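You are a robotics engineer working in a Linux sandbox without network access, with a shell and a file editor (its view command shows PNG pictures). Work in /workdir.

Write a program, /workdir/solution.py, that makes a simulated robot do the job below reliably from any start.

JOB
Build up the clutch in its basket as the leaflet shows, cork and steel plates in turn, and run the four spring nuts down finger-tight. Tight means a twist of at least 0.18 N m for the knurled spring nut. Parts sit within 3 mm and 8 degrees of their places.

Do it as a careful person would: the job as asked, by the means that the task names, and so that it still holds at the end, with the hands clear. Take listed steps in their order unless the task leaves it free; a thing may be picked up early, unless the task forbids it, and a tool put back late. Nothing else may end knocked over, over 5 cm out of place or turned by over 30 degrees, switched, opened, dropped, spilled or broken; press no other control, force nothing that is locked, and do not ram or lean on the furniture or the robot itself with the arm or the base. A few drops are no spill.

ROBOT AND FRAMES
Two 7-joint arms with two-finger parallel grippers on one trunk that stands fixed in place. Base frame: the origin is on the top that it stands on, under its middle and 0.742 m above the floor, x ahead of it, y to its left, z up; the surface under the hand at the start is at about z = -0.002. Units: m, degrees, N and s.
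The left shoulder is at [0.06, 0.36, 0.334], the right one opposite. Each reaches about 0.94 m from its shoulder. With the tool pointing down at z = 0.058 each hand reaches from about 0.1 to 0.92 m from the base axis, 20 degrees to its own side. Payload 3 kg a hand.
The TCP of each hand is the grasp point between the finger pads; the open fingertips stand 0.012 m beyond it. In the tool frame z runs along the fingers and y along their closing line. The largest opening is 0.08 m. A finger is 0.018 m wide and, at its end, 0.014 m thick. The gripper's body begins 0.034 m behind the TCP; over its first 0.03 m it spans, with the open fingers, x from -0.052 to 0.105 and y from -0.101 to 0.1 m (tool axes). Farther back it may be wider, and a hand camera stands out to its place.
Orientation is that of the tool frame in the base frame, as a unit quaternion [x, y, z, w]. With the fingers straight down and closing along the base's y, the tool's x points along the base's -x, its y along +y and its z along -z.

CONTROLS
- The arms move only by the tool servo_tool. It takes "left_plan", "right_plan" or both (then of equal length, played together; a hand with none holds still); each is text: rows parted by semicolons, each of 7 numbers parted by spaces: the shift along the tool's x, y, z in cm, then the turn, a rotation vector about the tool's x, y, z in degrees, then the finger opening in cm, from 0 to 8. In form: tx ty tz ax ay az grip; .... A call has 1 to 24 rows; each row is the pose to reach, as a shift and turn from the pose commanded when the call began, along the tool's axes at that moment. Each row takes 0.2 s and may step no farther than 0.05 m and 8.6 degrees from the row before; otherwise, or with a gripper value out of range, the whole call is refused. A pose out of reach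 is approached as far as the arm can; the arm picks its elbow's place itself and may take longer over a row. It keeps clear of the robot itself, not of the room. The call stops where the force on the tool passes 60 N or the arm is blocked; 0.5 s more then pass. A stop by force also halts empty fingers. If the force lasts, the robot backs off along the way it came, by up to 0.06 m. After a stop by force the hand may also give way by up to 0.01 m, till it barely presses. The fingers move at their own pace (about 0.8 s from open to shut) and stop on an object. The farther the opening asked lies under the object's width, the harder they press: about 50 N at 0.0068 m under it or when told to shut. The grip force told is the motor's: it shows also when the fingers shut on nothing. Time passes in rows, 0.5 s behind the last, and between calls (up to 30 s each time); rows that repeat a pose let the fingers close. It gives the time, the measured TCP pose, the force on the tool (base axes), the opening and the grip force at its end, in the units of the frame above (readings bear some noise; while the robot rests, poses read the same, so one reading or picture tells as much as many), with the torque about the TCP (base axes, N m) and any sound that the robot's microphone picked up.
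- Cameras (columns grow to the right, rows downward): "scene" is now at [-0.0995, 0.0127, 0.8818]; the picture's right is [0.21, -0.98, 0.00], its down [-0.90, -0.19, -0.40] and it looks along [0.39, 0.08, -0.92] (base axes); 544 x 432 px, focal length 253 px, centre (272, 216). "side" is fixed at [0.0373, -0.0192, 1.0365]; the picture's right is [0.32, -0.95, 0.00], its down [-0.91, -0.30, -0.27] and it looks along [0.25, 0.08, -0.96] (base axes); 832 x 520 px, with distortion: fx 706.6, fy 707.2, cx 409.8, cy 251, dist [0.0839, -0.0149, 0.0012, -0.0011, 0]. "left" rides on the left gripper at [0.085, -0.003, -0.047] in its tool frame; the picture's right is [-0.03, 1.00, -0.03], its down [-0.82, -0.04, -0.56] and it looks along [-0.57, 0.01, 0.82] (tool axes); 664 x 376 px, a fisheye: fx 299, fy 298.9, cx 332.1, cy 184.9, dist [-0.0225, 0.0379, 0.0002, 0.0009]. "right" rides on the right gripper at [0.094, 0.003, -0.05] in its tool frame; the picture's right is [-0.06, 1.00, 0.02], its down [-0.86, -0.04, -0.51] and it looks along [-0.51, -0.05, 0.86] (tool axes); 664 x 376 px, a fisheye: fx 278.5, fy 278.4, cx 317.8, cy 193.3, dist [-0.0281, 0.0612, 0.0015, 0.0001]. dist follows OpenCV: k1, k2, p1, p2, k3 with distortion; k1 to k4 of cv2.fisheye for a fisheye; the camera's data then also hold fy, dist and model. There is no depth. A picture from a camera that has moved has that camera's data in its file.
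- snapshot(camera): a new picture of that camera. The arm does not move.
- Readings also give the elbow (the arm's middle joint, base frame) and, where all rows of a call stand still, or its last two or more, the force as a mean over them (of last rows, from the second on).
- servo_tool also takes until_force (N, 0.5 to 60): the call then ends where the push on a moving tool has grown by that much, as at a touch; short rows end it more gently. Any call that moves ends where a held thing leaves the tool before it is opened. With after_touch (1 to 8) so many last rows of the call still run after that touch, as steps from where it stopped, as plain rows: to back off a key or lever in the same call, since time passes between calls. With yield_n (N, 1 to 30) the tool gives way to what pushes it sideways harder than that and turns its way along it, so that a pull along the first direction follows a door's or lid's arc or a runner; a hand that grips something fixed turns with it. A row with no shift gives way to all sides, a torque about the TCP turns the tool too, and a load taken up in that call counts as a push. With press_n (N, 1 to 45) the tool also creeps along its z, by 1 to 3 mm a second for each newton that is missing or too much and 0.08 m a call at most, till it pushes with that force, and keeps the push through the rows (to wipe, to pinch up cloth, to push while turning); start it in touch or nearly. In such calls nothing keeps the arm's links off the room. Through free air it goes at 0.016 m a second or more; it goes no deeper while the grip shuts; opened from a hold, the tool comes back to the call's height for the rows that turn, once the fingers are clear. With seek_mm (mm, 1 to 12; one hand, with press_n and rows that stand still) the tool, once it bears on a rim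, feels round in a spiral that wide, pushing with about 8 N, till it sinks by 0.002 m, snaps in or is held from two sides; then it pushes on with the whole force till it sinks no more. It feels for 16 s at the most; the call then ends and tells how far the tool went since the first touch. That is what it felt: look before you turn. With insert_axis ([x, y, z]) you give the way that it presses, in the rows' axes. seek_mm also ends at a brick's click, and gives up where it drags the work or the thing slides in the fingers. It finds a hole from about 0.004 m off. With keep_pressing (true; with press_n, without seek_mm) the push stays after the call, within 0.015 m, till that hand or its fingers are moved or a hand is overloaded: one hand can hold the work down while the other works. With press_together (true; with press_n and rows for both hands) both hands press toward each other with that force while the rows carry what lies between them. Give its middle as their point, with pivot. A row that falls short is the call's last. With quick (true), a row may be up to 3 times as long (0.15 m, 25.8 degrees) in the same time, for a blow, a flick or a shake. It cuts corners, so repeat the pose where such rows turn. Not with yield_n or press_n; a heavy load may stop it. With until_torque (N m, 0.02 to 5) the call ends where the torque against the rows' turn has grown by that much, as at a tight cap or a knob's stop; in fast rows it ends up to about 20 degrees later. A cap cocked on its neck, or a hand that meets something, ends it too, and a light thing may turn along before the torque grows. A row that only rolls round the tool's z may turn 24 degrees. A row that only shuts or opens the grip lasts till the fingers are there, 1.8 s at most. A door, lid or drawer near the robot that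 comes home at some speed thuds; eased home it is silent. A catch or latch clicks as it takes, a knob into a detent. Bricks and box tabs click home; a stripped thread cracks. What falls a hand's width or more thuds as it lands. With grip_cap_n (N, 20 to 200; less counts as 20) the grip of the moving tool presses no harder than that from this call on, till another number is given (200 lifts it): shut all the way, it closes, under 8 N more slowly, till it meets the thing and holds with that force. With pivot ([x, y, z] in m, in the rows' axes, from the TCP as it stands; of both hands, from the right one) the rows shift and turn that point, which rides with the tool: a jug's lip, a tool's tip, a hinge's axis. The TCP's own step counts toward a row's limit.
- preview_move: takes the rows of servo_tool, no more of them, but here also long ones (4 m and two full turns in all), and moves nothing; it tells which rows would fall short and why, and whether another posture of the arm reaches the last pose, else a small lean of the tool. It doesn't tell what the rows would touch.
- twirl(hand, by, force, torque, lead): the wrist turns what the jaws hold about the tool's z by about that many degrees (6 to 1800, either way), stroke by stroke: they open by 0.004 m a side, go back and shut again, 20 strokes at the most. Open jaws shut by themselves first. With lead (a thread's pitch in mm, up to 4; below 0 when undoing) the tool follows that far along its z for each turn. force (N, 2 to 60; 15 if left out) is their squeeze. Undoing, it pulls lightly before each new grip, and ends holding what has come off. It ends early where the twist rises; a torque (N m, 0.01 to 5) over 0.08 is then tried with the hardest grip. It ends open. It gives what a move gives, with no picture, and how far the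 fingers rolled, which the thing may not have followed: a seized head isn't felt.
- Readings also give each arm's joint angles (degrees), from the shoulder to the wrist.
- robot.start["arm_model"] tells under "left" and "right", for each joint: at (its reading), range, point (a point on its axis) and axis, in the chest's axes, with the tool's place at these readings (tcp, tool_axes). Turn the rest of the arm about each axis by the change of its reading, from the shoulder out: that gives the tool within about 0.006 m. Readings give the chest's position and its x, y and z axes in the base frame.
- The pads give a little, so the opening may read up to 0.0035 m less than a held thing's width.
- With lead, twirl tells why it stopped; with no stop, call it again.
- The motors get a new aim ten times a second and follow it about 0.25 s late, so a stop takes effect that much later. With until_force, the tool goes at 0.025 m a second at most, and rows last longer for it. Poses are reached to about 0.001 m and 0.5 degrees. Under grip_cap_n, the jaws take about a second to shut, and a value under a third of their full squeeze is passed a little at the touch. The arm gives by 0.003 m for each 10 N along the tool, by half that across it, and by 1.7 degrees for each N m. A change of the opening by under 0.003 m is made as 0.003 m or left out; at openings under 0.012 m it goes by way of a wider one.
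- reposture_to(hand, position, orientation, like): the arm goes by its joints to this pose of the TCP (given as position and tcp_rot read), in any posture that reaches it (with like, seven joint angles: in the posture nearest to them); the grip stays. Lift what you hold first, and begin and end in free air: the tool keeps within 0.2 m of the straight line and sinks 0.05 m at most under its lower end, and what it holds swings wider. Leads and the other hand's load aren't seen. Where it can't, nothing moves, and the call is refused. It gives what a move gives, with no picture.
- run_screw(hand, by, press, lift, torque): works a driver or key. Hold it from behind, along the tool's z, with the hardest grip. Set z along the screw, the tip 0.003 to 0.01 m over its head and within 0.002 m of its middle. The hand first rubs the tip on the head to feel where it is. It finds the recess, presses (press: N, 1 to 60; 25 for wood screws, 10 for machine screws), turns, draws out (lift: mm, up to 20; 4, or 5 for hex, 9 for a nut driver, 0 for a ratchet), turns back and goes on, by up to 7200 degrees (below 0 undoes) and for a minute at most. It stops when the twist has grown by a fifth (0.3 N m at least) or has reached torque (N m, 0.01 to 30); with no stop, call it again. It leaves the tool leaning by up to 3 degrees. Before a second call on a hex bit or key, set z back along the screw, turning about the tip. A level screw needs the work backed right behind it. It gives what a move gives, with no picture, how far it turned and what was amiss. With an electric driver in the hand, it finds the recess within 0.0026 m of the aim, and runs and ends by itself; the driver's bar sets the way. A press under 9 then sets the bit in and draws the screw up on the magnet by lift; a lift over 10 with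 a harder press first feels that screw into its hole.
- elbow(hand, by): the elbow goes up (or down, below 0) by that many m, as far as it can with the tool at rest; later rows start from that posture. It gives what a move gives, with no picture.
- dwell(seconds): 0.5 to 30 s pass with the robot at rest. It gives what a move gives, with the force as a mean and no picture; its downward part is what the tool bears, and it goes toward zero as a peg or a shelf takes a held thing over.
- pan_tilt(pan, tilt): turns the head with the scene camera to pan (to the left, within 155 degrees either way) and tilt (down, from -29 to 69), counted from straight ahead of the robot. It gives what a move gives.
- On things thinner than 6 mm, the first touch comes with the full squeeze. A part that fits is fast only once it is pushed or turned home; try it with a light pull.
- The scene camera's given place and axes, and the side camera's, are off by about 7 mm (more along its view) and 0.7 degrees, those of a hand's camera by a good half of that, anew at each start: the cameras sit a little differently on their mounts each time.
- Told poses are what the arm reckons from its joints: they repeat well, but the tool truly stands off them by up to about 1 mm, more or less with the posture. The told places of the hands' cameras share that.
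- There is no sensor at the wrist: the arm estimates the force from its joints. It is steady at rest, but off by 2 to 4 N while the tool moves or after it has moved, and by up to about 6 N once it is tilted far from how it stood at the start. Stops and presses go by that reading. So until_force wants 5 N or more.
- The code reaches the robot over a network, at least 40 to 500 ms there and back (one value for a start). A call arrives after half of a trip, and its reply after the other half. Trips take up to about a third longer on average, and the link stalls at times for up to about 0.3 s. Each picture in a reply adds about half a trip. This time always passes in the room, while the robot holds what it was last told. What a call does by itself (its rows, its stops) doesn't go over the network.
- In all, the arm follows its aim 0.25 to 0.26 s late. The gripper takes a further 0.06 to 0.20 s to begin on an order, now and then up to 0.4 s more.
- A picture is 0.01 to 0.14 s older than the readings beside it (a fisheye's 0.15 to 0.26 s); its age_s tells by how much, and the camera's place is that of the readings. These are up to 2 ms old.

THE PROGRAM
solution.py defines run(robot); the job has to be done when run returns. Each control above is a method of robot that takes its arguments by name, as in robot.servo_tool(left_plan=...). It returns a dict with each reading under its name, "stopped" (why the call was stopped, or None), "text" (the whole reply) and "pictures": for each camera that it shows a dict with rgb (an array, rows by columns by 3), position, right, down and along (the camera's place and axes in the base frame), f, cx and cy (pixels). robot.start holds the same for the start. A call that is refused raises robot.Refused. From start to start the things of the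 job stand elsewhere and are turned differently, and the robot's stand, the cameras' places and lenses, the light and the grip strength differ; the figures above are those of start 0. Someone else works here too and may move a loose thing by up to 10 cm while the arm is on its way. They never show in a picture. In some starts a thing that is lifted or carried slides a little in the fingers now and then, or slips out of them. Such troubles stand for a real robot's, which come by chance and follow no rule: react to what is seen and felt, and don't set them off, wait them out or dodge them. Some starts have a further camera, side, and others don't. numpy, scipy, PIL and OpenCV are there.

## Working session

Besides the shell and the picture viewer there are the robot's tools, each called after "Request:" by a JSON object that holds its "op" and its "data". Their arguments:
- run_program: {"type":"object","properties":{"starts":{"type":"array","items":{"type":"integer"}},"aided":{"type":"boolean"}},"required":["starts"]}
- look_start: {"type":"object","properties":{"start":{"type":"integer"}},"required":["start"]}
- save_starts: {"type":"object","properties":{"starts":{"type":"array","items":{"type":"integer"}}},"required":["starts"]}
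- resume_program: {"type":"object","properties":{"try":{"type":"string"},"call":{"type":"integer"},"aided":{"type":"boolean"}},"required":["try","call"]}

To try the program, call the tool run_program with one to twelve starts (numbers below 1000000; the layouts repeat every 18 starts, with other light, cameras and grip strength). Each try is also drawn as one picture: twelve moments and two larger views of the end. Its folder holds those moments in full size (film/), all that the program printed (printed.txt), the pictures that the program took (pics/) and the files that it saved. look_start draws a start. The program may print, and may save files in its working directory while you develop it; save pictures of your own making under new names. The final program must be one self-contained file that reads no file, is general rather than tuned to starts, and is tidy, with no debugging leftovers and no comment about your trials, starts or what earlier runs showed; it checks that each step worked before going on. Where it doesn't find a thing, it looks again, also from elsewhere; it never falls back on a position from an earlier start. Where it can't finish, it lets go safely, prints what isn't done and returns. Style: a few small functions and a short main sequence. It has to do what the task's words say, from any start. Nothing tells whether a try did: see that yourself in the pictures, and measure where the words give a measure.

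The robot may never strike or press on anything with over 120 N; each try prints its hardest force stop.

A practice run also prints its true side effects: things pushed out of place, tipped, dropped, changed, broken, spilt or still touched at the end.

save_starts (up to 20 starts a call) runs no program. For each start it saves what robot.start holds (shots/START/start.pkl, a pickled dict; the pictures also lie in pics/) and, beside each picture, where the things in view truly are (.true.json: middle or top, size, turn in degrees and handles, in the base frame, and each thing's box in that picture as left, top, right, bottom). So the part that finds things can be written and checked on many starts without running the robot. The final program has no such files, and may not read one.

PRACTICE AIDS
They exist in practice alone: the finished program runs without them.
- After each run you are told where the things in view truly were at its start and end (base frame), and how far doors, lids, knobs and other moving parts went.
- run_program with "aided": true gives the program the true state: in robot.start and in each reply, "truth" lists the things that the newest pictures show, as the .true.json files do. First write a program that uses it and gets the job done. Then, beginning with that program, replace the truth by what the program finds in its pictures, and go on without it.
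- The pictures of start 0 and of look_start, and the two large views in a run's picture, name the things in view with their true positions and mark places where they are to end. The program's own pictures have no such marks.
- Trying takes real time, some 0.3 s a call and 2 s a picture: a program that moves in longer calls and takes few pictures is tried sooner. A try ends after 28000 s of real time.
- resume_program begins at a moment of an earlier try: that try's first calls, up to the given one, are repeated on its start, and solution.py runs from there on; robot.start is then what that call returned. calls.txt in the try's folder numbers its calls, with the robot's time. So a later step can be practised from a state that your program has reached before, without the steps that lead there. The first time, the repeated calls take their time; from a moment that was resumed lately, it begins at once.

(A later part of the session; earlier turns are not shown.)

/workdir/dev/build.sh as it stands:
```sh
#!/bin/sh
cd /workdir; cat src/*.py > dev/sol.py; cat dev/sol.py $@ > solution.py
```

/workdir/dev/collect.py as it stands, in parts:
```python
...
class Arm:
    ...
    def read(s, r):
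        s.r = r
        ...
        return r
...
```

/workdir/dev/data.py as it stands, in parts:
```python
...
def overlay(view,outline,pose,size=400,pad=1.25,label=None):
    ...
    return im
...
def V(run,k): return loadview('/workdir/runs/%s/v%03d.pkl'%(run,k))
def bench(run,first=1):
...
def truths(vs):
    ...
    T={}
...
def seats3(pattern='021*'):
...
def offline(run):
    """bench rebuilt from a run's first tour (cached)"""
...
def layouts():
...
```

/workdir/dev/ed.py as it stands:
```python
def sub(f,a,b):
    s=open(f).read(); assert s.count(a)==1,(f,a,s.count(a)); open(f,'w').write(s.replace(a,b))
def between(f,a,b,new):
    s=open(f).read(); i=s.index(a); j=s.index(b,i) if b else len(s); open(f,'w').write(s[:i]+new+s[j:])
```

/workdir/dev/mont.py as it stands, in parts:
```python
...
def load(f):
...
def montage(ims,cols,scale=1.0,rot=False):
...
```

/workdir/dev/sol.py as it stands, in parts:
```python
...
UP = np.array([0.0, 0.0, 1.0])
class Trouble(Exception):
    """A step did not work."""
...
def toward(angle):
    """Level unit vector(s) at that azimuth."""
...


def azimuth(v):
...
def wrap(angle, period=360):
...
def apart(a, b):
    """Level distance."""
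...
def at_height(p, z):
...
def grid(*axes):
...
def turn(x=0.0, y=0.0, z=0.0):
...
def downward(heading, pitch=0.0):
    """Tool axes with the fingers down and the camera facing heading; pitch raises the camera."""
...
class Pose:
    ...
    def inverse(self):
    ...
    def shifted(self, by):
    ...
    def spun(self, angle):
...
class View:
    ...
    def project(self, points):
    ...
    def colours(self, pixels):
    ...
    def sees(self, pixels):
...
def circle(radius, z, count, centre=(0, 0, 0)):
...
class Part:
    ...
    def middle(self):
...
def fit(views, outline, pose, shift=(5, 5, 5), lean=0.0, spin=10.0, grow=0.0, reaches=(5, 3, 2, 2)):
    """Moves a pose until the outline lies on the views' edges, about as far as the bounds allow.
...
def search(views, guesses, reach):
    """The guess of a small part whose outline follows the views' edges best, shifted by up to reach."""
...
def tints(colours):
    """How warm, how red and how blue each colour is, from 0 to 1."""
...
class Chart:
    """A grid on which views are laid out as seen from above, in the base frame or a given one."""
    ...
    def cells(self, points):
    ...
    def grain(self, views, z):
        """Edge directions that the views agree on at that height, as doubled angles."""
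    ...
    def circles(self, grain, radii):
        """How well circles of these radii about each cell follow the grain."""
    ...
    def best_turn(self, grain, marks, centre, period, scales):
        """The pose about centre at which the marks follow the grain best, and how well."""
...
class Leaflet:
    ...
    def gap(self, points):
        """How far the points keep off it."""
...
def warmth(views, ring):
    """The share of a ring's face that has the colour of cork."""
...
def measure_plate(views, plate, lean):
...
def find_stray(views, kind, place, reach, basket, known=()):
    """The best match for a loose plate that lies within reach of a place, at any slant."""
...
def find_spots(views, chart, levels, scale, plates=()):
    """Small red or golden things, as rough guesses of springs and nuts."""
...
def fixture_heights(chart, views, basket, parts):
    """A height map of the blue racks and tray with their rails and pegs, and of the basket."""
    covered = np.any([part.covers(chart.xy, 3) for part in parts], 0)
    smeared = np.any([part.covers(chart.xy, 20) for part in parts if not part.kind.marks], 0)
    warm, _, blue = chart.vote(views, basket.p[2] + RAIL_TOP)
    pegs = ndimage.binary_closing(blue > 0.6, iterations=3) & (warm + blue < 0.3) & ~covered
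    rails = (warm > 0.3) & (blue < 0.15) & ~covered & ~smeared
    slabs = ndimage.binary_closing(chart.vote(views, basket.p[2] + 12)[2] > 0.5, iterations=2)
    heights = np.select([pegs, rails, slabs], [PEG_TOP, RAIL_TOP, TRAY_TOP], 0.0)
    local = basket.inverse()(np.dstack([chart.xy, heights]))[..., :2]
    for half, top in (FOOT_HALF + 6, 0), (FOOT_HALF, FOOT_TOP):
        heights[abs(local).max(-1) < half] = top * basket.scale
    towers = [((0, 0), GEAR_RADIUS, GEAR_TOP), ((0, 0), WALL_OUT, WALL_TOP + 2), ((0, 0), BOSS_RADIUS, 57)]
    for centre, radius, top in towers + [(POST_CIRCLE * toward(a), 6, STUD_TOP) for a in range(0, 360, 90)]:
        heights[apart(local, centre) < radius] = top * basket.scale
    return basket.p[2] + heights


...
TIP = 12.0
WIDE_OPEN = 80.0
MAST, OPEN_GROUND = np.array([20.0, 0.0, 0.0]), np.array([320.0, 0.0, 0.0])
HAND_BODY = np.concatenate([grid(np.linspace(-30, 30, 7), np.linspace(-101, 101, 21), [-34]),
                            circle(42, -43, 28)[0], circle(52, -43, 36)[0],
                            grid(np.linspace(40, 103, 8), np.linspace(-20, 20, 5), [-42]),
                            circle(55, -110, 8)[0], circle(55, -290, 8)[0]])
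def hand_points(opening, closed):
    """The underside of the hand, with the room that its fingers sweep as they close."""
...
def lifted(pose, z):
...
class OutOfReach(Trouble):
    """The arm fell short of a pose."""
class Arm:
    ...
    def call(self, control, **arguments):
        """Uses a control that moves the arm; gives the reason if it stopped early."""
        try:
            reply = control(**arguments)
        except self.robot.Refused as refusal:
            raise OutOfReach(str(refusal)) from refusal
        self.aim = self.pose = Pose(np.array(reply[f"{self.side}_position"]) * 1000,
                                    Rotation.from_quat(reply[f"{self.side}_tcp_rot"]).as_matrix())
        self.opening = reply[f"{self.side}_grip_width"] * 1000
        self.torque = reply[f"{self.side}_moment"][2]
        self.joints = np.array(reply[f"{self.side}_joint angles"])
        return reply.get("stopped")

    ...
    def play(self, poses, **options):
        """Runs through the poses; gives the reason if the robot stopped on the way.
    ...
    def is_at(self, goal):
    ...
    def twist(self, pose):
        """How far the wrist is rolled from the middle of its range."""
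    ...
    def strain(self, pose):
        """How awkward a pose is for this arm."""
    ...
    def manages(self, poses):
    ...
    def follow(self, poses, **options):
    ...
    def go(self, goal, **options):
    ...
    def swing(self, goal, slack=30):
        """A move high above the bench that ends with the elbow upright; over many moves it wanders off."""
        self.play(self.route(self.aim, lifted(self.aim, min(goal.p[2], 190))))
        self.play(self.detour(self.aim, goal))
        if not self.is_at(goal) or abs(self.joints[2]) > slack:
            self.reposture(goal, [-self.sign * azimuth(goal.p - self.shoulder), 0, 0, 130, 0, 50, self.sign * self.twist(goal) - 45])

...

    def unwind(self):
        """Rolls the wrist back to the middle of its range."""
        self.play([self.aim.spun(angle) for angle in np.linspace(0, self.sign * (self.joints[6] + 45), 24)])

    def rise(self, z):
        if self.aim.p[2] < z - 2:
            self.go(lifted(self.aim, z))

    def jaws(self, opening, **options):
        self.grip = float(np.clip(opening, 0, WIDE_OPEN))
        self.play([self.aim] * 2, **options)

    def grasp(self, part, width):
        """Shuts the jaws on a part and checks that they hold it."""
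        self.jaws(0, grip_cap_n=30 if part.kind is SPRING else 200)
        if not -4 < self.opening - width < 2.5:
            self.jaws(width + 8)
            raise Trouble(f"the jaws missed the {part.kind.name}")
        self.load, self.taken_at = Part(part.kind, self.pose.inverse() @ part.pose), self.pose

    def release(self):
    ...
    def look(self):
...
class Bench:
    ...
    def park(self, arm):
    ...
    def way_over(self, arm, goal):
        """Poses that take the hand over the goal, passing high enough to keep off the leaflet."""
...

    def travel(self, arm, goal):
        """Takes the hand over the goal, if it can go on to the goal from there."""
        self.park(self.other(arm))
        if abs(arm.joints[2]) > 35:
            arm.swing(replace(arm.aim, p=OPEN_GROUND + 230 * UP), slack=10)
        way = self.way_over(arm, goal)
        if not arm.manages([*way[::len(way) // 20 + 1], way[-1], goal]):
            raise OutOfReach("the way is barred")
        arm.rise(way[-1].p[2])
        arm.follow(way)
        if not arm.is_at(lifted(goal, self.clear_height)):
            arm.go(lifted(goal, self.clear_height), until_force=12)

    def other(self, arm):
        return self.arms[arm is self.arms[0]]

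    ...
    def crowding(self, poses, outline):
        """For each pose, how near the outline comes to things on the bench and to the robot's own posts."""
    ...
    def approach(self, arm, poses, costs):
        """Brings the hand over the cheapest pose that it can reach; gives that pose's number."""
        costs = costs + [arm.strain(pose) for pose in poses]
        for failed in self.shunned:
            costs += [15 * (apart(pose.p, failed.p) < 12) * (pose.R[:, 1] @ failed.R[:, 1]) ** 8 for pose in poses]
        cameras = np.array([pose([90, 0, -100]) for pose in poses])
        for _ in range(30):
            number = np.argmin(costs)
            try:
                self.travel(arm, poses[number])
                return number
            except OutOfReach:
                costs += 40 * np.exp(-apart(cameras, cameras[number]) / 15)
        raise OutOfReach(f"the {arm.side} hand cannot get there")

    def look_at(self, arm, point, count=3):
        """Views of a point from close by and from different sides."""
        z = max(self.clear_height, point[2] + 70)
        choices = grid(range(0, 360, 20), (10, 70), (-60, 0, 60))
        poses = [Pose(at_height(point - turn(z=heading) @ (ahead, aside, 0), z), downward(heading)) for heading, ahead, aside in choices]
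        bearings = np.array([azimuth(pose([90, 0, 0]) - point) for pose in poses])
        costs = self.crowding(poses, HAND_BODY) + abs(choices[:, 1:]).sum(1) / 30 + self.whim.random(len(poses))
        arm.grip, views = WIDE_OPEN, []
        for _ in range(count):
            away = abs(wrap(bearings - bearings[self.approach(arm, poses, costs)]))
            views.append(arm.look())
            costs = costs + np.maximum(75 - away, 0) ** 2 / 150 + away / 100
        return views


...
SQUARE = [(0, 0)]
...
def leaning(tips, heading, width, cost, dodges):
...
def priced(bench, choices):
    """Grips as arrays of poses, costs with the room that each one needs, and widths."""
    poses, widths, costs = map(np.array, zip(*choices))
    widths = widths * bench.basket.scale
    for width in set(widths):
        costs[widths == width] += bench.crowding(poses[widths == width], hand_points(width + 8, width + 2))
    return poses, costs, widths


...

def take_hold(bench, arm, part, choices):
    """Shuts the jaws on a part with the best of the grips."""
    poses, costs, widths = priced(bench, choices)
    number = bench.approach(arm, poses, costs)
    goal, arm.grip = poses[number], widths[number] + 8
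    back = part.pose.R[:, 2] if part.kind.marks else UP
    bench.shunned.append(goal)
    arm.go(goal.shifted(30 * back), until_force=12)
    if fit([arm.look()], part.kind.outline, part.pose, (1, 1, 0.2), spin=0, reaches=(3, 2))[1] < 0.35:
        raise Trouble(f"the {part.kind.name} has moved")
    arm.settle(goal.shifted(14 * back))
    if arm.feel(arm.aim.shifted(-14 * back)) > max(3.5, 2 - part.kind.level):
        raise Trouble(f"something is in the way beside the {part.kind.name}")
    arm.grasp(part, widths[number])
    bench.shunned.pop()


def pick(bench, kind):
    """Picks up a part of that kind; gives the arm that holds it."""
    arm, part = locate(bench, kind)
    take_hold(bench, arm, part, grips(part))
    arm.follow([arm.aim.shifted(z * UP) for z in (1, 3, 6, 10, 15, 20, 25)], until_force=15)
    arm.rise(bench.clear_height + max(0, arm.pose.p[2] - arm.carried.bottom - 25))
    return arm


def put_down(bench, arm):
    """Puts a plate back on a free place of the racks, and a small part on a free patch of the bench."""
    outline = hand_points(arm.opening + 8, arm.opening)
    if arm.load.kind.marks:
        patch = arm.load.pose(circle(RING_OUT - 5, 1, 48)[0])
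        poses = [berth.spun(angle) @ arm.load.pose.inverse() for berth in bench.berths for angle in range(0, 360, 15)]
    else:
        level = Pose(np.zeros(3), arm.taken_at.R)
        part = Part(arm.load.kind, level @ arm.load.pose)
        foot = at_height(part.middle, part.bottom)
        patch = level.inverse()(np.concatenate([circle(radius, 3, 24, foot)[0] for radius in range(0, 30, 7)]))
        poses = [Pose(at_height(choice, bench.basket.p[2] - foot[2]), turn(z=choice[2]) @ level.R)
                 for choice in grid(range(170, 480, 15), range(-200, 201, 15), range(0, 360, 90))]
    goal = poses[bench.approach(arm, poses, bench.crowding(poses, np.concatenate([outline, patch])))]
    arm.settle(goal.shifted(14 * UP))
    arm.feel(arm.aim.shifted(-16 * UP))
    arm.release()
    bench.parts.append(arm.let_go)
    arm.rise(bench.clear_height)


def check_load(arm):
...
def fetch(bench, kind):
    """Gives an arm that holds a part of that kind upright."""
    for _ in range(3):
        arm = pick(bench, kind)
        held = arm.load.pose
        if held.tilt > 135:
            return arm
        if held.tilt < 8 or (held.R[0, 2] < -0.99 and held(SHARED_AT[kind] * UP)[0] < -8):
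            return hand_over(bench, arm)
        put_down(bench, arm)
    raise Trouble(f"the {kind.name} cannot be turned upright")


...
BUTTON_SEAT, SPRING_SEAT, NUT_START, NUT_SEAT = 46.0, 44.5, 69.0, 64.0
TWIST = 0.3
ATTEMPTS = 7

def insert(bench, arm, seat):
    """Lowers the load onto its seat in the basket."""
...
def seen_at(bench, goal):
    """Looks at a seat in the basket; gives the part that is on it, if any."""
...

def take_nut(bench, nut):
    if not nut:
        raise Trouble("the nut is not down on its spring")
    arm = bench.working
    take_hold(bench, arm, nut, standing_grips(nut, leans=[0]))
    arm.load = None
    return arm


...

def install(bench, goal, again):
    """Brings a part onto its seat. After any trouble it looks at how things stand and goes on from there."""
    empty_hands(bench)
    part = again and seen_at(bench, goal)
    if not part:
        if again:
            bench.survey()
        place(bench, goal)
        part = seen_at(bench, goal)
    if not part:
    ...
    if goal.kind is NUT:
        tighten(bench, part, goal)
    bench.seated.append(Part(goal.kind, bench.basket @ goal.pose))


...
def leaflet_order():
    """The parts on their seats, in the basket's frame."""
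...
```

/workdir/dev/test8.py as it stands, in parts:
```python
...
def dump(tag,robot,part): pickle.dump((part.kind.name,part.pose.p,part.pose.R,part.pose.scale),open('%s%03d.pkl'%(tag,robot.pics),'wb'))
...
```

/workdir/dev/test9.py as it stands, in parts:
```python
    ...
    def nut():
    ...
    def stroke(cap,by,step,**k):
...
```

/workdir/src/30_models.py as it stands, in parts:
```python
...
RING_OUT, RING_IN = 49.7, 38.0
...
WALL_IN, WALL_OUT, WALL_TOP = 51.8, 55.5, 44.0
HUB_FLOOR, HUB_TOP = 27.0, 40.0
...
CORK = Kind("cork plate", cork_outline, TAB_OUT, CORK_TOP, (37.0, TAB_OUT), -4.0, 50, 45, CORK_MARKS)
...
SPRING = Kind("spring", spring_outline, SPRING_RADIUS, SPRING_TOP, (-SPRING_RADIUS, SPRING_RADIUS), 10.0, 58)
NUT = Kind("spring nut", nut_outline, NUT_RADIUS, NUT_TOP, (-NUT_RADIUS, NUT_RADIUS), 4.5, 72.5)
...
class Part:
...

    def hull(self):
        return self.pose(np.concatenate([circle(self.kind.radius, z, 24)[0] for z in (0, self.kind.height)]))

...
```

```bash
cd /workdir; cd dev; cat > t29.py <<'E'
from data import *
import sol
G=sol.leaflet_order()
def share(v,pose,r,z):
    px=v.project(pose(sol.circle(r,z,96)[0])[None]); ok=v.sees(px)
    return (sol.tints(v.colours(px))[0]*ok).sum()/max(ok.sum(),30)
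out=[]
for run,n,k,ok,S in seats3('02[13]*'):
    if n>4: continue
    vs=[V(run,k-i) for i in (2,1,0)]; B=S[vs[0].side]; g=G[n]; seat=B@g.pose; part=sol.Part(g.kind,seat)
    T=[(kk,p,t) for kk,p,t,y in truths(vs) if kk is g.kind and sol.apart(p,seat.p)<60 and p[2]>part.middle[2]-2.4]
    lab='none' if not T else 'seated' if all(np.linalg.norm(p-part.middle)<2.4 and t<2 for _,p,t in T) else 'STRAY'
    P,s=sol.fit(vs,g.kind.outline,seat,(2,2,2),lean=2,spin=3,reaches=(3,2,2))
    h=g.kind.height
    f=[max(share(v,seat,r,h) for v in vs) for r in (33,40,44,48,53)]
    L=open('/workdir/runs/'+run+'/log.txt').read(); m=re.search(r'STRAY [^\n]* s(\S+) from[^\n]*\n   SEAT %d pic %d '%(n,k),L)
    out.append((g.kind.name[:5],lab,run,n,k,ok,s,P.p[2]-seat.p[2],P.tilt,sol.warmth(vs,part),*f,float(m[1]) if m else np.nan,[((p-part.middle).round().tolist(),t) for _,p,t in T]))
pickle.dump(out,open('t29.pkl','wb'))
for kind in 'cork ','steel':
    for lab in 'seated','none','STRAY':
        R=[o for o in out if o[:2]==(kind,lab)]; A=np.array([o[6:-1] for o in R])
        print(kind,lab,len(R),'support dz tilt warmth r33 r40 r44 r48 r53 stray')
        if lab!='STRAY': print(np.nanpercentile(A,[0,10,50,90,100],axis=0))
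        for o in R:
            if lab=='STRAY' or o[5]!=(lab=='seated'): print(o[2:6],np.array(o[6:-1]),o[-1])
E
python3 t29.py
```

```text
cork  seated 57 support dz tilt warmth r33 r40 r44 r48 r53 stray
[[ 0.29 -0.43  0.02  0.69  0.    0.53  0.72  0.63  0.    2.5 ]
 [ 0.38 -0.19  0.09  0.76  0.01  0.56  0.75  0.7   0.02  3.06]
 [ 0.47  0.1   0.2   0.88  0.03  0.78  0.88  0.87  0.11  4.  ]
 [ 0.61  0.36  0.39  0.91  0.14  0.88  0.93  0.93  0.24  5.  ]
 [ 0.67  0.6   0.66  0.93  0.29  0.93  0.95  0.96  0.38  5.5 ]]
cork  none 23 support dz tilt warmth r33 r40 r44 r48 r53 stray
[[ 0.17 -2.78  0.12  0.01  0.    0.02  0.01  0.01  0.     nan]
 [ 0.21 -2.47  0.44  0.02  0.    0.04  0.03  0.02  0.01   nan]
 [ 0.29 -1.06  1.13  0.06  0.01  0.1   0.1   0.06  0.03   nan]
 [ 0.36  0.07  2.64  0.1   0.16  0.22  0.22  0.18  0.09   nan]
 [ 0.38  0.32  2.72  0.36  0.36  0.55  0.49  0.38  0.35   nan]]
cork  STRAY 23 support dz tilt warmth r33 r40 r44 r48 r53 stray
('021_start0', 0, 120, False) [ 0.26 -2.16  1.61  0.14  0.02  0.13  0.17  0.14  0.12   nan] [([26.0, 54.0, 49.0], 67)]
('021_start0', 0, 150, False) [ 0.24 -0.72  1.58  0.5   0.36  0.56  0.52  0.61  0.53  8.9 ] [([-4.0, -6.0, 17.0], 179), ([-0.0, 0.0, 21.0], 1)]
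('021_start0', 0, 153, False) [ 0.24 -0.57  1.89  0.49  0.36  0.56  0.49  0.59  0.53  8.9 ] [([-4.0, -6.0, 17.0], 179), ([-0.0, 0.0, 21.0], 1)]
('021_start0', 0, 183, False) [ 0.22 -0.23  1.08  0.38  0.31  0.48  0.44  0.33  0.38   nan] [([-1.0, -4.0, 18.0], 180), ([-0.0, -0.0, 21.0], 0)]
('021_start0', 0, 186, False) [0.23 0.08 2.11 0.37 0.32 0.48 0.44 0.33 0.37  nan] [([-1.0, -4.0, 18.0], 180), ([-0.0, -0.0, 21.0], 0)]
('021_start0', 0, 216, False) [ 0.26 -0.63  1.73  0.41  0.32  0.51  0.43  0.51  0.42   nan] [([-1.0, -4.0, 18.0], 180), ([-0.0, 0.0, 21.0], 0)]
('021_start10', 0, 33, False) [ 0.23 -1.85  0.37  0.25  0.19  0.42  0.36  0.28  0.12   nan] [([-32.0, 27.0, 12.0], 42)]
('021_start10', 0, 63, False) [ 0.21 -0.95  1.45  0.56  0.34  0.61  0.59  0.54  0.34  8.2 ] [([-39.0, 22.0, 19.0], 1), ([3.0, -1.0, 18.0], 19)]
('021_start10', 0, 66, False) [ 0.22 -0.77  2.01  0.56  0.35  0.61  0.61  0.53  0.33  8.1 ] [([-39.0, 22.0, 19.0], 1), ([3.0, -1.0, 18.0], 19)]
('021_start10', 0, 95, True) [0.21 0.07 1.68 0.58 0.37 0.61 0.64 0.57 0.3  6.5 ] [([-37.0, 33.0, 14.0], 18), ([3.0, -2.0, 21.0], 23)]
('021_start10', 2, 169, False) [0.23 0.25 0.96 0.12 0.19 0.19 0.15 0.16 0.15  nan] [([-28.0, 34.0, 14.0], 5), ([1.0, -2.0, 10.0], 17)]
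('021_start10', 2, 201, False) [ 0.19 -0.9   1.53  0.23  0.25  0.22  0.32  0.19  0.26   nan] [([-29.0, 34.0, 13.0], 2), ([-3.0, -4.0, 15.0], 2)]
('021_start10', 2, 233, False) [0.19 0.4  0.73 0.18 0.2  0.37 0.27 0.23 0.16  nan] [([-29.0, 34.0, 13.0], 2), ([1.0, -2.0, 15.0], 2)]
('021_start10', 2, 265, False) [0.19 0.3  1.11 0.16 0.18 0.34 0.22 0.19 0.15  nan] [([-29.0, 34.0, 13.0], 2), ([2.0, -3.0, 15.0], 2)]
('021_start10', 2, 297, False) [0.21 0.15 0.92 0.23 0.25 0.18 0.34 0.35 0.28  nan] [([-28.0, 33.0, 13.0], 2), ([-3.0, -5.0, 15.0], 2)]
('021_start10', 2, 328, True) [ 0.29 -0.19  1.21  0.66  0.33  0.62  0.69  0.72  0.36  7.5 ] [([-1.0, 0.0, 7.0], 14)]
('021_start15', 4, 210, False) [ 0.33 -1.45  2.03  0.07  0.13  0.13  0.12  0.09  0.1    nan] [([-27.0, 31.0, 1.0], 42)]
('021_start15', 4, 279, False) [ 0.32 -0.17  1.86  0.13  0.24  0.18  0.16  0.15  0.14   nan] [([-27.0, 31.0, 1.0], 42)]
('021_start15', 4, 348, False) [ 0.34 -1.79  0.99  0.06  0.13  0.13  0.13  0.08  0.1    nan] [([-27.0, 31.0, 1.0], 42)]
('021_start15', 4, 417, False) [ 0.31 -0.58  1.4   0.12  0.25  0.19  0.18  0.15  0.14   nan] [([-27.0, 31.0, 1.0], 42)]
('021_start17', 0, 63, False) [ 0.22 -1.17  0.82  0.58  0.55  0.73  0.66  0.59  0.51  9.  ] [([4.0, 3.0, 18.0], 3)]
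('021_start7', 0, 91, False) [ 0.25 -0.98  0.59  0.09  0.15  0.15  0.12  0.09  0.06   nan] [([31.0, 31.0, 11.0], 29)]
('023_start19', 4, 124, True) [ 0.31 -0.56  1.23  0.57  0.25  0.49  0.65  0.69  0.37  5.1 ] [([-3.0, 7.0, 5.0], 5)]
steel seated 39 support dz tilt warmth r33 r40 r44 r48 r53 stray
[[ 0.28 -0.51  0.16  0.    0.    0.    0.    0.    0.    2.5 ]
 [ 0.33 -0.12  0.3   0.01  0.    0.01  0.01  0.01  0.01  2.88]
 [ 0.43  0.18  0.5   0.05  0.04  0.09  0.09  0.08  0.03  3.4 ]
 [ 0.56  0.44  0.8   0.16  0.17  0.26  0.27  0.21  0.11  3.72]
 [ 0.58  0.59  1.44  0.26  0.48  0.49  0.51  0.42  0.22  3.9 ]]
steel none 29 support dz tilt warmth r33 r40 r44 r48 r53 stray
[[ 0.22 -1.66  0.16  0.53  0.    0.43  0.6   0.55  0.03   nan]
 [ 0.27 -1.32  0.55  0.58  0.    0.54  0.7   0.57  0.06   nan]
 [ 0.33  0.01  1.85  0.82  0.03  0.66  0.82  0.69  0.09   nan]
 [ 0.4   0.53  2.54  0.89  0.34  0.81  0.88  0.8   0.36   nan]
 [ 0.45  1.22  3.    0.93  0.56  0.9   0.93  0.9   0.42   nan]]
steel STRAY 1 support dz tilt warmth r33 r40 r44 r48 r53 stray
('021_start10', 1, 162, True) [ 0.21 -0.03  0.92  0.14  0.19  0.16  0.17  0.15  0.14  5.5 ] [([2.0, -2.0, 16.0], 17)]
numpy/lib/_nanfunctions_impl.py:1617: RuntimeWarning: All-NaN slice encountered
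  return fnb._ureduce(a,
```

```bash
cd /workdir/dev && cat > t30.py <<'E'
from data import *
import sol
G=sol.leaflet_order(); ims=[]
for run,n,k in [('023_start19',4,124),('021_start10',1,162)]:
    S={a:sol.Pose(*v) for a,v in pickle.load(open('/workdir/runs/'+run+'/state.pkl','rb')).items()}
    vs=[V(run,k-i) for i in (2,1,0)]; B=S[vs[0].side]; g=G[n]
    s=sol.find_stray(vs,g.kind,(B@g.pose).p,70,B); print(s.middle,s.pose.tilt,s.pose.heading,s.score,[(p,t,y) for kk,p,t,y in truths(vs) if sol.apart(p,B.p)<50])
    ims+=[overlay(v,g.kind.outline,s.pose,520) for v in vs]
cv2.imwrite('/workdir/v/a.png',montage(ims,3))
E
python3 t30.py
```

```text
[258.98  21.95  45.05] 3.8419020862479822 21.893729599111637 5.137687269210459 [(array([261.,  15.,  27.]), 0, 138.0), (array([261.,  15.,  30.]), 0, -87.0), (array([261.,  15.,  32.]), 0, -133.0), (array([261.,  15.,  35.]), 0, -57.0), (array([259.,  22.,  44.]), 5, 55.0)]
[284.84  75.35  37.23] 20.081123510922176 16.380187935663244 5.04784814072066 [(array([255., 110.,  41.]), 5, 143.0), (array([285.,  74.,  40.]), 17, -26.0), (array([284.,  74.,  37.]), 17, 6.0)]
```

View /workdir/v/a.png

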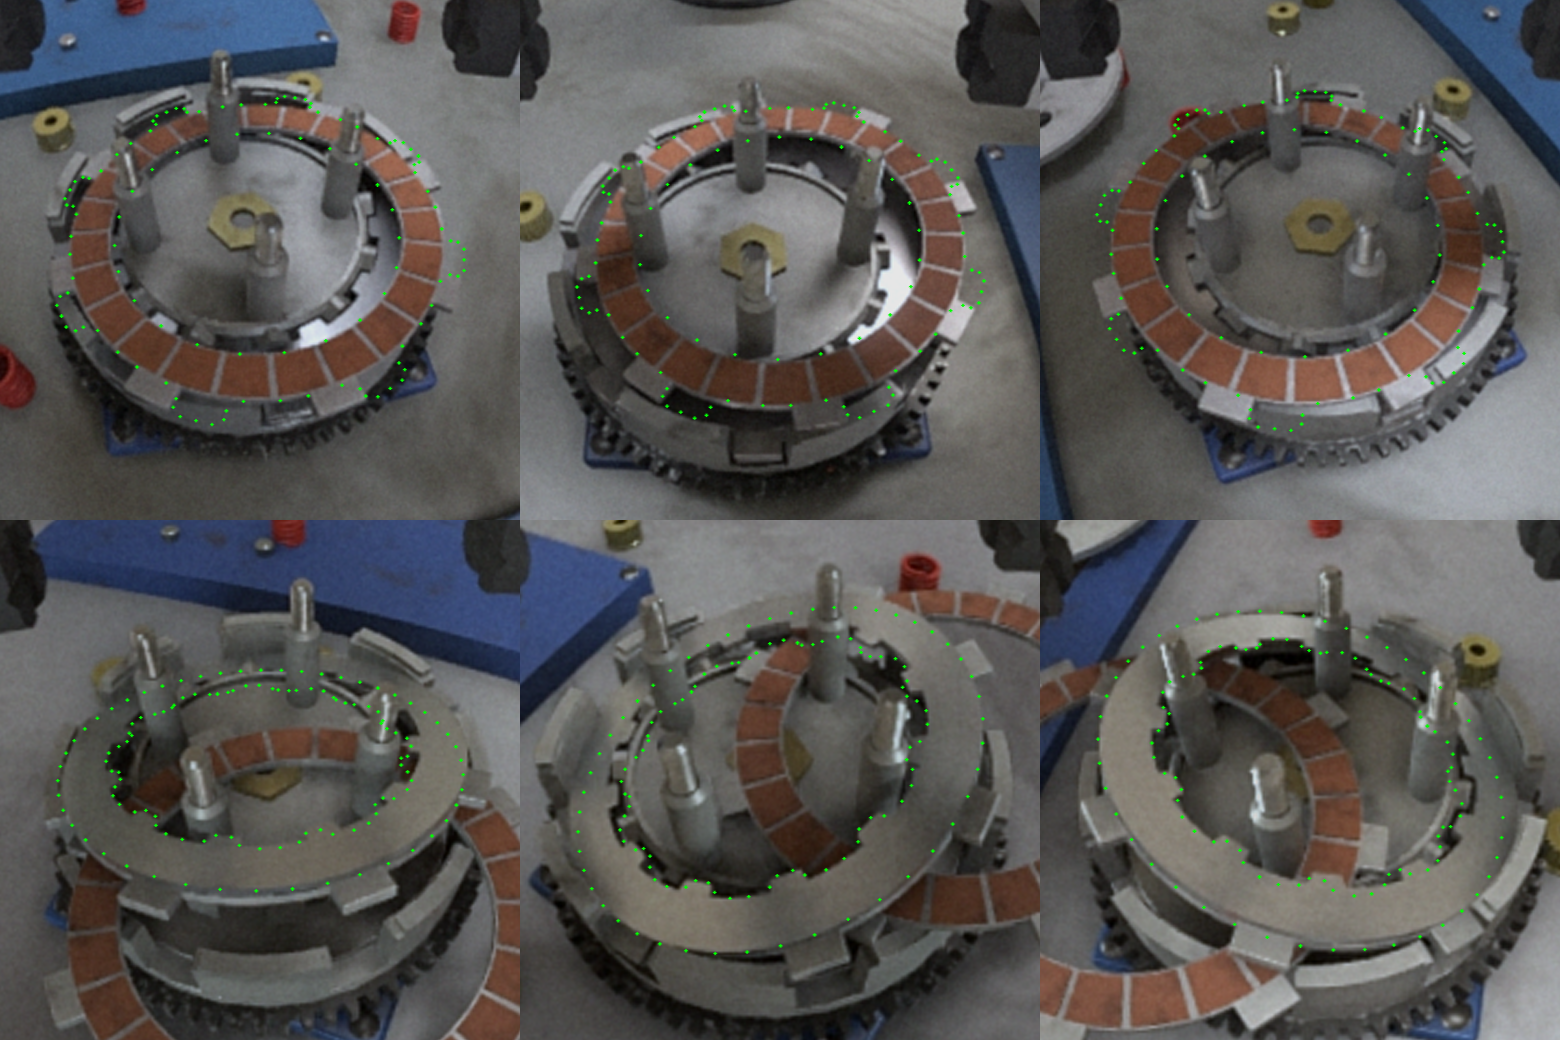

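```bash
cd /workdir && python3 - <<'E'
import sys; sys.path.insert(0,'dev')
from ed import *
between('src/45_find.py',"    rounds, found = [], []\n    for slant","def find_spots(",'''    def fits_the_bill(plate):
        sunk = apart(plate.middle, basket.p) < 25 and plate.pose.p[2] < basket(HUB_TOP * UP)[2] - 1 and plate.pose.tilt < 3
        listed = any(np.linalg.norm(plate.middle - other.middle) < 8 for other in known)
        return not sunk and not listed and (warmth(views, plate) > 0.35) == (kind is CORK)

    rounds, found = [], []
    for slant in grid(*[range(-45, 46, 9)] * 2):
        chart = Chart([-reach - 45] * 2, [reach + 45] * 2, 2.5, Pose(at_height(place, basket.p[2] + 36), turn(*slant)))
        for z in range(-35, 36, 5) if np.hypot(*slant) < 47 else ():
            scores = chart.circles(chart.grain(views, z), basket.scale * np.array([RING_IN, RING_OUT]))
            peaks = chart.peaks(scores * (apart(chart.xy, (0, 0)) < reach), 10, 0)
            rounds += [(np.r_[chart.frame(at_height(xy, z)), slant / 2], chart, at_height(xy, z), score) for score, xy in peaks[:3]]
    while rounds and len(found) < 30:
        key, chart, centre, _ = max(rounds, key=by_score)
        rounds = [other for other in rounds if np.linalg.norm(other[0] - key) > 8]
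        pose, _ = chart.best_turn(chart.grain(views, centre[2]), kind.marks, centre - kind.height * UP, kind.period, [basket.scale])
        found.append(measure_plate(views, Part(kind, pose), lean=6))
    for plate in best_first(filter(fits_the_bill, found))[:4]:
        found += [measure_plate(views, Part(kind, plate.pose.spun(kind.period * k / 6)), lean=6) for k in range(6)]
    return next(filter(fits_the_bill, best_first(found)), Part(kind, Pose(place), 0))


''')
open('src/30_models.py','a').write('''def best_first(parts):
    return sorted(parts, key=lambda part: -part.score)


''')
E
tail -12 src/30_models.py; sh dev/build.sh; cd dev; cat > t31.py <<'E'
from data import *
import sol,time
G=sol.leaflet_order(); O=pickle.load(open('t29.pkl','rb'))
sel=[o for o in O if o[1]=='STRAY' and len(o[-1])==1] if sys.argv[1]=='a' else sorted([o for o in O if o[1]=='seated'],key=lambda o:-o[-2]-(o[0]=='steel'))[:26]
for o in sel:
    run,n,k=o[2:5]; S={a:sol.Pose(*v) for a,v in pickle.load(open('/workdir/runs/'+run+'/state.pkl','rb')).items()}
    vs=[V(run,k-i) for i in (2,1,0)]; B=S[vs[0].side]; g=G[n]; t=time.time()
    s=sol.find_stray(vs,g.kind,(B@g.pose).p,70,B); q=B.inverse()(s.hull())[:,2]
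    print(o[1],run,n,k,B.inverse()(s.middle).round(),'t%.0f s%.1f top %.1f low %.1f warm %.2f'%(s.pose.tilt,s.score,q.max(),q.min(),sol.warmth(vs,s)),'was',o[-2],o[-1] if o[1]=='STRAY' else '','%.0fs'%(time.time()-t))
E
python3 t31.py a > /tmp/a.txt & python3 t31.py b > /tmp/b.txt; wait; cat /tmp/a.txt /tmp/b.txt
```

```text
        return self.pose(np.concatenate([circle(self.kind.radius, z, 24)[0] for z in (0, self.kind.height)]))

    def covers(self, points, margin):
        """Which points lie under or over it."""
        distance = apart(points, self.middle)
        return (distance > self.kind.span[0] * self.pose.scale - margin) & (distance < apart(self.hull(), self.middle).max() + margin)


def best_first(parts):
    return sorted(parts, key=lambda part: -part.score)


STRAY 021_start0 0 120 [-0.  0. 28.] t0 s0.0 top 30.0 low 27.0 warm 0.13 was nan [([26.0, 54.0, 49.0], 67)] 12s
STRAY 021_start10 0 33 [-27.  28.  38.] t42 s13.2 top 76.9 low 0.0 warm 0.97 was nan [([-32.0, 27.0, 12.0], 42)] 12s
STRAY 021_start10 1 162 [ 2. -1. 43.] t19 s5.2 top 60.1 low 25.7 warm 0.08 was 5.5 [([2.0, -2.0, 16.0], 17)] 11s
STRAY 021_start10 2 328 [-1.  0. 40.] t14 s8.5 top 55.0 low 25.8 warm 0.89 was 7.5 [([-1.0, 0.0, 7.0], 14)] 12s
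STRAY 021_start15 4 210 [ 28. -28.  40.] t42 s12.6 top 77.7 low 2.3 warm 0.96 was nan [([-27.0, 31.0, 1.0], 42)] 11s
STRAY 021_start15 4 279 [ 27. -28.  39.] t41 s11.6 top 77.0 low 1.7 warm 0.94 was nan [([-27.0, 31.0, 1.0], 42)] 11s
STRAY 021_start15 4 348 [ 28. -28.  40.] t42 s12.2 top 77.9 low 2.4 warm 0.96 was nan [([-27.0, 31.0, 1.0], 42)] 11s
STRAY 021_start15 4 417 [ 27. -28.  40.] t42 s11.5 top 77.6 low 2.0 warm 0.93 was nan [([-27.0, 31.0, 1.0], 42)] 11s
STRAY 021_start17 0 63 [-3. -3. 45.] t3 s11.0 top 49.6 low 41.2 warm 0.95 was 9.0 [([4.0, 3.0, 18.0], 3)] 12s
STRAY 021_start7 0 91 [ 0. -0. 28.] t0 s0.0 top 29.9 low 27.0 warm 0.09 was nan [([31.0, 31.0, 11.0], 29)] 12s
STRAY 023_start19 4 124 [-2.  7. 45.] t5 s8.7 top 51.2 low 39.2 warm 0.91 was 5.1 [([-3.0, 7.0, 5.0], 5)] 12s
seated 021_start12 4 211 [ 1.  1. 33.] t12 s5.3 top 45.2 low 20.0 warm 0.61 was 5.5  11s
seated 021_start37 4 124 [ 7.  7. 36.] t21 s4.4 top 57.1 low 14.7 warm 0.51 was 5.4  11s
seated 021_start7 4 182 [10. -0. 35.] t18 s4.3 top 53.3 low 16.6 warm 0.46 was 5.3  11s
seated 023_start6 4 66 [ 0.  0. 32.] t9 s5.1 top 42.3 low 21.8 warm 0.63 was 5.1  12s
seated 023_start11 2 108 [ 0.  0. 44.] t1 s5.0 top 45.9 low 41.7 warm 0.64 was 5.0  12s
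seated 023_start19 2 50 [-0. -0. 44.] t0 s5.0 top 45.7 low 42.2 warm 0.68 was 5.0  12s
seated 023_start22 2 50 [-0. -0. 44.] t0 s5.0 top 45.5 low 42.0 warm 0.53 was 5.0  12s
seated 021_start37 3 87 [-0. -2. 43.] t2 s4.0 top 45.3 low 40.7 warm 0.04 was 3.9  12s
seated 023_start16 1 42 [-26.  -7.  42.] t44 s3.8 top 77.2 low 7.1 warm 0.15 was 3.8  11s
seated 023_start16 2 50 [ 0.  0. 44.] t0 s5.1 top 45.6 low 42.1 warm 0.73 was 4.8  12s
seated 023_start30 3 58 [25. -6. 57.] t43 s4.0 top 91.6 low 22.4 warm 0.06 was 3.8  11s
seated 023_start5 3 58 [-20.  -1.  51.] t46 s3.8 top 87.8 low 15.1 warm 0.04 was 3.8  12s
seated 021_start7 3 174 [-1. -2. 44.] t1 s3.5 top 46.5 low 42.2 warm 0.01 was 3.7  12s
seated 023_start11 3 145 [20. -1. 54.] t46 s4.1 top 90.4 low 18.0 warm 0.01 was 3.7  12s
seated 023_start16 3 58 [27.  1. 52.] t47 s3.8 top 89.0 low 15.6 warm 0.14 was 3.7  12s
seated 023_start19 1 42 [-1.  2. 44.] t2 s3.9 top 47.1 low 41.4 warm 0.03 was 3.7  12s
seated 023_start19 3 58 [ 1. -1. 43.] t1 s4.0 top 44.8 low 40.7 warm 0.09 was 3.7  12s
seated 023_start3 1 71 [-1.  0. 41.] t1 s3.9 top 43.4 low 39.2 warm 0.09 was 3.7  11s
seated 021_start15 3 145 [ 2.  0. 42.] t2 s3.6 top 44.8 low 39.5 warm 0.02 was 3.6  11s
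seated 021_start4 3 174 [-10.   2.  33.] t33 s3.7 top 61.7 low 5.3 warm 0.04 was 3.6  12s
seated 023_start9 3 58 [22.  0. 51.] t51 s3.8 top 90.6 low 11.7 warm 0.02 was 3.6  12s
seated 021_start12 1 100 [20. -4. 40.] t36 s2.9 top 69.5 low 9.7 warm 0.02 was 3.5  11s
seated 021_start2 3 116 [27. -2. 47.] t47 s3.7 top 83.9 low 9.8 warm 0.02 was 3.5  11s
seated 021_start4 1 129 [28.  4. 45.] t47 s3.4 top 81.9 low 8.4 warm 0.04 was 3.5  12s
seated 023_start11 1 71 [-1.  0. 32.] t3 s4.3 top 35.7 low 28.1 warm 0.06 was 3.5  11s
seated 023_start22 1 42 [21. 12. 48.] t41 s3.9 top 81.5 low 14.5 warm 0.01 was 3.5  11s
```

```bash
cd /workdir && python3 - <<'E'
import sys; sys.path.insert(0,'dev')
from ed import *
# arm
f='src/50_arm.py'
sub(f,'''        self.torque = reply[f"{self.side}_moment"][2]\n''','')
between(f,"    def unwind(self):","    def jaws(",'''    def rise(self, z):
        if self.aim.p[2] < z - 2:
            self.go(lifted(self.aim, z))

    def lift(self):
        """Eases the load off what it rests on; lets go of it if it is caught."""
        if self.play([self.aim.shifted(z * UP) for z in (1, 2, 4, 7, 10, 15, 20, 25)], until_force=20):
            self.release()
            raise Trouble(f"the {self.let_go.kind.name} is caught")

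''')
sub(f,"if not -4 < self.opening - width < 2.5:","if not -4.5 < self.opening - width < 1:")
sub(f,"if not self.is_at(goal) or abs(self.joints[2]) > slack:","if not self.is_at(goal) or max(abs(self.joints[[2, 4]]) / [1, 3]) > slack:")
# bench
f='src/60_bench.py'
between(f,"    def travel(self","    def other(",'''    def straighten(self, arm):
        arm.swing(replace(arm.aim, p=OPEN_GROUND + 230 * UP), slack=10)

    def travel(self, arm, goal):
        """Takes the hand over the goal, if it can go on to the goal from there."""
        way = self.way_over(arm, goal)
        if not arm.manages([*way[::len(way) // 20 + 1], way[-1], goal]):
            raise OutOfReach("the way is barred")
        arm.rise(way[-1].p[2])
        arm.follow(way)
        if not arm.is_at(lifted(goal, self.clear_height)):
            arm.go(lifted(goal, self.clear_height), until_force=12)

''')
between(f,"        costs = costs + [arm.strain(pose) for pose in poses]\n        for failed","            number = np.argmin",'''        self.park(self.other(arm))
        costs = costs + [arm.strain(pose) for pose in poses]
        for failed in self.shunned:
            likeness = np.array([(pose.R * failed.R).sum(0) * (apart(pose.p, failed.p) < 15) for pose in poses])
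            costs += 12 * (likeness[:, 1] ** 8 + likeness[:, 2] ** 100)
        cameras = np.array([pose([90, 0, -100]) for pose in poses])
        for attempt in range(30):
            if attempt == 1 or abs(arm.joints[2]) > 35:
                self.straighten(arm)
''')
sub(f,'''        bearings = np.array([azimuth(pose([90, 0, 0]) - point) for pose in poses])
        costs = self.crowding(poses, HAND_BODY) + abs(choices[:, 1:]).sum(1) / 30 + self.whim.random(len(poses))
''','''        sights = np.linspace(point + 10 * UP, [pose(CAMERA) for pose in poses], 40)
        bearings, blocked = azimuth((sights[-1] - point).T), (self.fixtures[self.chart.cells(sights)] > sights[..., 2] + 5).any(0)
        costs = self.crowding(poses, HAND_BODY) + abs(choices[:, 1:]).sum(1) / 30 + 8 * blocked + self.whim.random(len(poses))
''')
sub('src/50_arm.py',"WIDE_OPEN = 80.0\n","WIDE_OPEN = 80.0\nCAMERA = 90, 0, -50\n")
# rails
sub('src/45_find.py',"""    slabs = ndimage""","""    for way in toward(basket.heading + np.array([0, 90])):
        line = np.zeros((17, 17), bool)
        line[*np.round(8 + np.outer(way[:2], range(-8, 9))).astype(int)] = True
        rails |= covered & ndimage.binary_closing(rails, line)
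    slabs = ndimage""")
# handling
f='src/70_handle.py'
sub(f,"hand_points(width + 8, width + 2))","hand_points(width + 8, width - 2))")
sub(f,"""    if fit([arm.look()], part.kind.outline, part.pose, (1, 1, 0.2), spin=0, reaches=(3, 2))[1] < 0.35:
        raise Trouble(f"the {part.kind.name} has moved")
""","""    check_in_place(arm, part)
""")
sub(f,"def take_hold(",'''def check_in_place(arm, part):
    """A last look from right above a part, unless the basket hides it from the camera."""
    view = arm.look()
    sight = arm.basket.inverse()(np.linspace(part.middle, view.eye.p))
    walled = (apart(sight, (0, 0)) < WALL_OUT + 8) & (sight[:, 2] < WALL_TOP)
    if walled[0] or not walled.any():
        if fit([view], part.kind.outline, part.pose, (1, 1, 0.2), spin=0, reaches=(3, 2))[1] < 0.35:
            raise Trouble(f"the {part.kind.name} has moved")


def take_hold(''')
sub(f,"""    arm.grasp(part, widths[number])
    bench.shunned.pop()
""","""    arm.grasp(part, widths[number])
""")
sub(f,"""    arm.follow([arm.aim.shifted(z * UP) for z in (1, 3, 6, 10, 15, 20, 25)], until_force=15)
""","""    arm.lift()
    bench.shunned.pop()
""")
sub(f,"""        held = arm.load.pose
        if held.tilt > 135:""","""        if kind is SPRING and arm.load.pose.R[0, 2] > 0.9:
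            arm.load = arm.load.upended()
        held = arm.load.pose
        if held.tilt > 135:""")
sub('src/30_models.py',"    def hull(self):","""    def upended(self):
        return replace(self, pose=self.pose @ Pose(self.kind.height * UP, turn(x=180)))

    def hull(self):""")
# build
f='src/80_build.py'
sub(f,"TWIST = 0.3\n","TWIST = 0.4\nSTROKES = [180] * 15 + [50] * 24\n")
sub(f,"""            return
        arm.rise(bench.clear_height)
""","""            return
        arm.lift()
        arm.rise(bench.clear_height)
""")
between(f,"def take_nut(","def install(",'''def stroke(arm, home, angle, opening):
    """Turns the nut with the hardest grip and winds the open jaws back; tells whether the full twist was felt."""
    turns = np.linspace(0, angle, angle // 22 + 2)[1:]
    arm.grip = 0
    stopped = arm.play([arm.aim] + [home.spun(a).shifted(-a / 180 * UP) for a in turns], until_torque=TWIST)
    if arm.opening < opening / 2 or (stopped and "torque" not in stopped):
        arm.jaws(opening)
        raise Trouble("the jaws came off the nut")
    arm.grip, turned = opening, np.clip(wrap(home.heading - arm.aim.heading - 90) + 90, 0, angle)
    arm.follow([arm.aim] + [home.spun(a) for a in np.linspace(turned, 0, int(turned / 7) + 2)[1:]])
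    return bool(stopped)


def tighten(bench, nut, seat):
    """Runs a nut down in long strokes. If the pads slip before the full twist, short ones take it as far as it goes."""
    arm, width = bench.working, np.ptp(NUT.span)
    tips = at_height(nut.middle, (arm.basket @ seat)((NUT.level + 1) * UP)[2])
    heading = 90 - arm.twist(Pose(tips, downward(0)))
    take_hold(bench, arm, nut, leaning(tips, heading, width, 0, SQUARE))
    arm.load, home, felt = None, bench.shunned.pop(), 0
    for angle in STROKES:
        felt = felt + 1 if stroke(arm, home, angle, width * nut.pose.scale + 7) else 0
        if felt == 2:
            break
    arm.rise(bench.clear_height)
    if not seen_at(bench, Part(NUT, seat)):
        raise Trouble("the nut is not down on its spring")


''')
sub(f,"        tighten(bench, part, goal)\n","        tighten(bench, part, Pose(at_height(goal.pose.p, NUT_SEAT)))\n")
E
sh dev/build.sh; cat dev/test9.py | head -50; cd dev; cat > t32.py <<'E'
from data import *
import sol
ims=[]
for run in layouts():
    b=offline(run); g=[]
    for arm in b.arms:
        m=1e9
        for a in range(0,360,90):
            tips=b.basket(27.7*sol.toward(a)+69*sol.UP); h=90-arm.twist(sol.Pose(tips,sol.downward(0))); home=sol.Pose(tips+12*sol.UP,sol.downward(h))
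            m=min(m,*[b.leaflet.gap(home.spun(t)(sol.HAND_BODY)).min() for t in range(0,181,10)])
        g.append((round(m),round(arm.twist(home)),round(arm.twist(home.spun(180))),round(arm.strain(home),1)))
    print(run,g)
    im=cv2.applyColorMap(np.clip((b.fixtures-b.basket.p[2])*9,0,255).astype(np.uint8),cv2.COLORMAP_JET)[::-1,::-1]; ims.append(im)
cv2.imwrite('/workdir/v/a.png',montage(ims[:12],3))
E
python3 t32.py; grep -h -o "grip_cap_n': 200.* w[0-9.]* [0-9.]*" ../runs/02[013]*/log.txt -m1 | awk '{printf "%s ",$NF}'
```

```text
def run(robot):
    robot=Spy(robot)
    arm=min((Arm(robot,s) for s in ('left','right')),key=lambda a:a.pose.p[2]); home=arm.pose; w=arm.opening
    def nut():
        robot.snapshot(camera=arm.side)
        return [t for t in robot.truth if 'nut' in t['name'] and apart(np.array(t['centre'])*1000,home.p)<5][0]
    st=dict(y=nut()['yaw'],tot=0,z=0)
    def M(): return arm.torque
    def stroke(cap,by,step,**k):
        nonlocal home
        arm.jaws(w+8); a=wrap(arm.aim.heading-home.heading); a=a-360*(a>10)
        arm.play([replace(arm.aim,p=home.p).spun(x) for x in np.linspace(0,a,int(abs(a)/20)+2)[1:]]); m0=M()
        arm.jaws(0,grip_cap_n=cap); m1=M(); h=arm.pose.heading; F=robot.last[arm.side+'_grip_force']; w1=arm.opening
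        s=arm.play([home.spun(x).shifted(-x/360*UP*(cap==20)) for x in np.arange(step,by+.1,step)],**k)
        Fz=robot.last[arm.side+'_ft_force'][2]; t=nut(); d=(st['y']-t['yaw']+20)%360-20; st['y']=t['yaw']; st['tot']+=d; home=home.shifted(-d/360*UP)
        return d,bool(s)
    arm.jaws(w+8)
    for thr in ():
        r=[]
        for step in (2,2,15,15):
            r.append(int(bool(arm.play([home.spun(x*step) for x in range(1,11)],until_torque=thr))))
            a=wrap(arm.aim.heading-home.heading); arm.play([replace(arm.aim,p=home.p).spun(x) for x in np.linspace(0,a,9)[1:]])
        print('air',thr,r)
    for i in range(20):
        if stroke(20,180,20)[0]<140: break
    def series(n,*a,**k):
        r=[stroke(*a,**k) for _ in range(n)]
        print(a,k,' '.join('%d%s'%(d,'S'*s) for d,s in r),st['tot'])
    series(2,21,60,20); base=st['y']; rows=[]
    def ang(): return wrap(base-nut()['yaw'])
    def recentre():
        arm.jaws(w+8); a=wrap(arm.aim.heading-home.heading); arm.play([replace(arm.aim,p=home.p).spun(x) for x in np.linspace(0,a,int(abs(a)/8)+2)[1:]])
    series(3,200,60,20); recentre(); print('plain',ang(),home.heading)
    centre=np.array([304.5,25,0]); out=toward(azimuth(home.p-centre)); R=downward(azimuth(out)-90); tang=np.cross(out,UP)
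    def Fv(): return robot.last[arm.side+'_ft_force']
    def rel(v):
        s=np.array(v)@R/10; arm.call(robot.servo_tool,**{arm.side+'_plan':'; '.join('%.4f %.4f %.4f 0 0 0 8'%tuple(s*k) for k in (.33,.67,1))})
    for depth in (10,16):
        arm.jaws(0); arm.play([arm.aim.spun(-x) for x in range(5,76,5)]); recentre()
        a=Pose(home.p+(8.4-40+3)*out-7*tang,R)
        arm.go(arm.aim.shifted(25*UP)); arm.jaws(80); arm.go(a.shifted(25*UP)); arm.settle(a)
        rel(-depth*out); r=[]
        for i in range(14):
            r.append((Fv()[0],Fv()[1],M(),(arm.pose.p-a.p)@tang,ang())); rel(1.3*tang)
        print(np.array(r).T); rel(depth*out); arm.aim=arm.pose
        arm.go(arm.aim.shifted(25*UP)); arm.jaws(w+8); arm.go(home.shifted(25*UP)); arm.settle(home); series(2,200,60,20); recentre(); print(ang())
    arm.go(arm.aim.shifted(45*UP))
021_start0 [(154, 90, -90, np.float64(1.5)), (154, 90, -90, np.float64(1.8))]
023_start19 [(163, 90, -90, np.float64(1.7)), (163, 90, -90, np.float64(1.6))]
021_start2 [(170, 90, -90, np.float64(1.5)), (171, 90, -90, np.float64(1.8))]
023_start3 [(173, 90, -90, np.float64(1.6)), (172, 90, -90, np.float64(1.8))]
023_start22 [(158, 90, -90, np.float64(1.6)), (158, 90, -90, np.float64(1.8))]
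023_start5 [(163, 90, -90, np.float64(1.9)), (163, 90, -90, np.float64(1.6))]
023_start6 [(166, 90, -90, np.float64(1.8)), (166, 90, -90, np.float64(1.7))]
021_start7 [(159, 90, -90, np.float64(1.4)), (159, 90, -90, np.float64(2.0))]
023_start8 [(170, 90, -90, np.float64(1.6)), (169, 90, -90, np.float64(1.9))]
023_start9 [(167, 90, -90, np.float64(1.6)), (167, 90, -90, np.float64(1.9))]
021_start10 [(163, 90, -90, np.float64(1.6)), (163, 90, -90, np.float64(1.8))]
023_start11 [(161, 90, -90, np.float64(1.6)), (161, 90, -90, np.float64(1.8))]
023_start30 [(156, 90, -90, np.float64(1.6)), (156, 90, -90, np.float64(1.9))]
023_start13 [(153, 90, -90, np.float64(1.4)), (153, 90, -90, np.float64(2.0))]
023_start14 [(152, 90, -90, np.float64(1.4)), (153, 90, -90, np.float64(2.2))]
021_start15 [(156, 90, -90, np.float64(1.4)), (155, 90, -90, np.float64(2.0))]
023_start16 [(155, 90, -90, np.float64(1.6)), (155, 90, -90, np.float64(1.9))]
021_start17 [(164, 90, -90, np.float64(1.5)), (164, 90, -90, np.float64(1.9))]
50.5 59.6 38.0 66.4 50.2 56.5 56.2 50.8 61.2 47.7 39.1 63.0 66.1 38.4 51.2 55.1 58.0 36.3 57.8 32.8 60.4 32.9 43.0 40.1 32.7 32.5 
```

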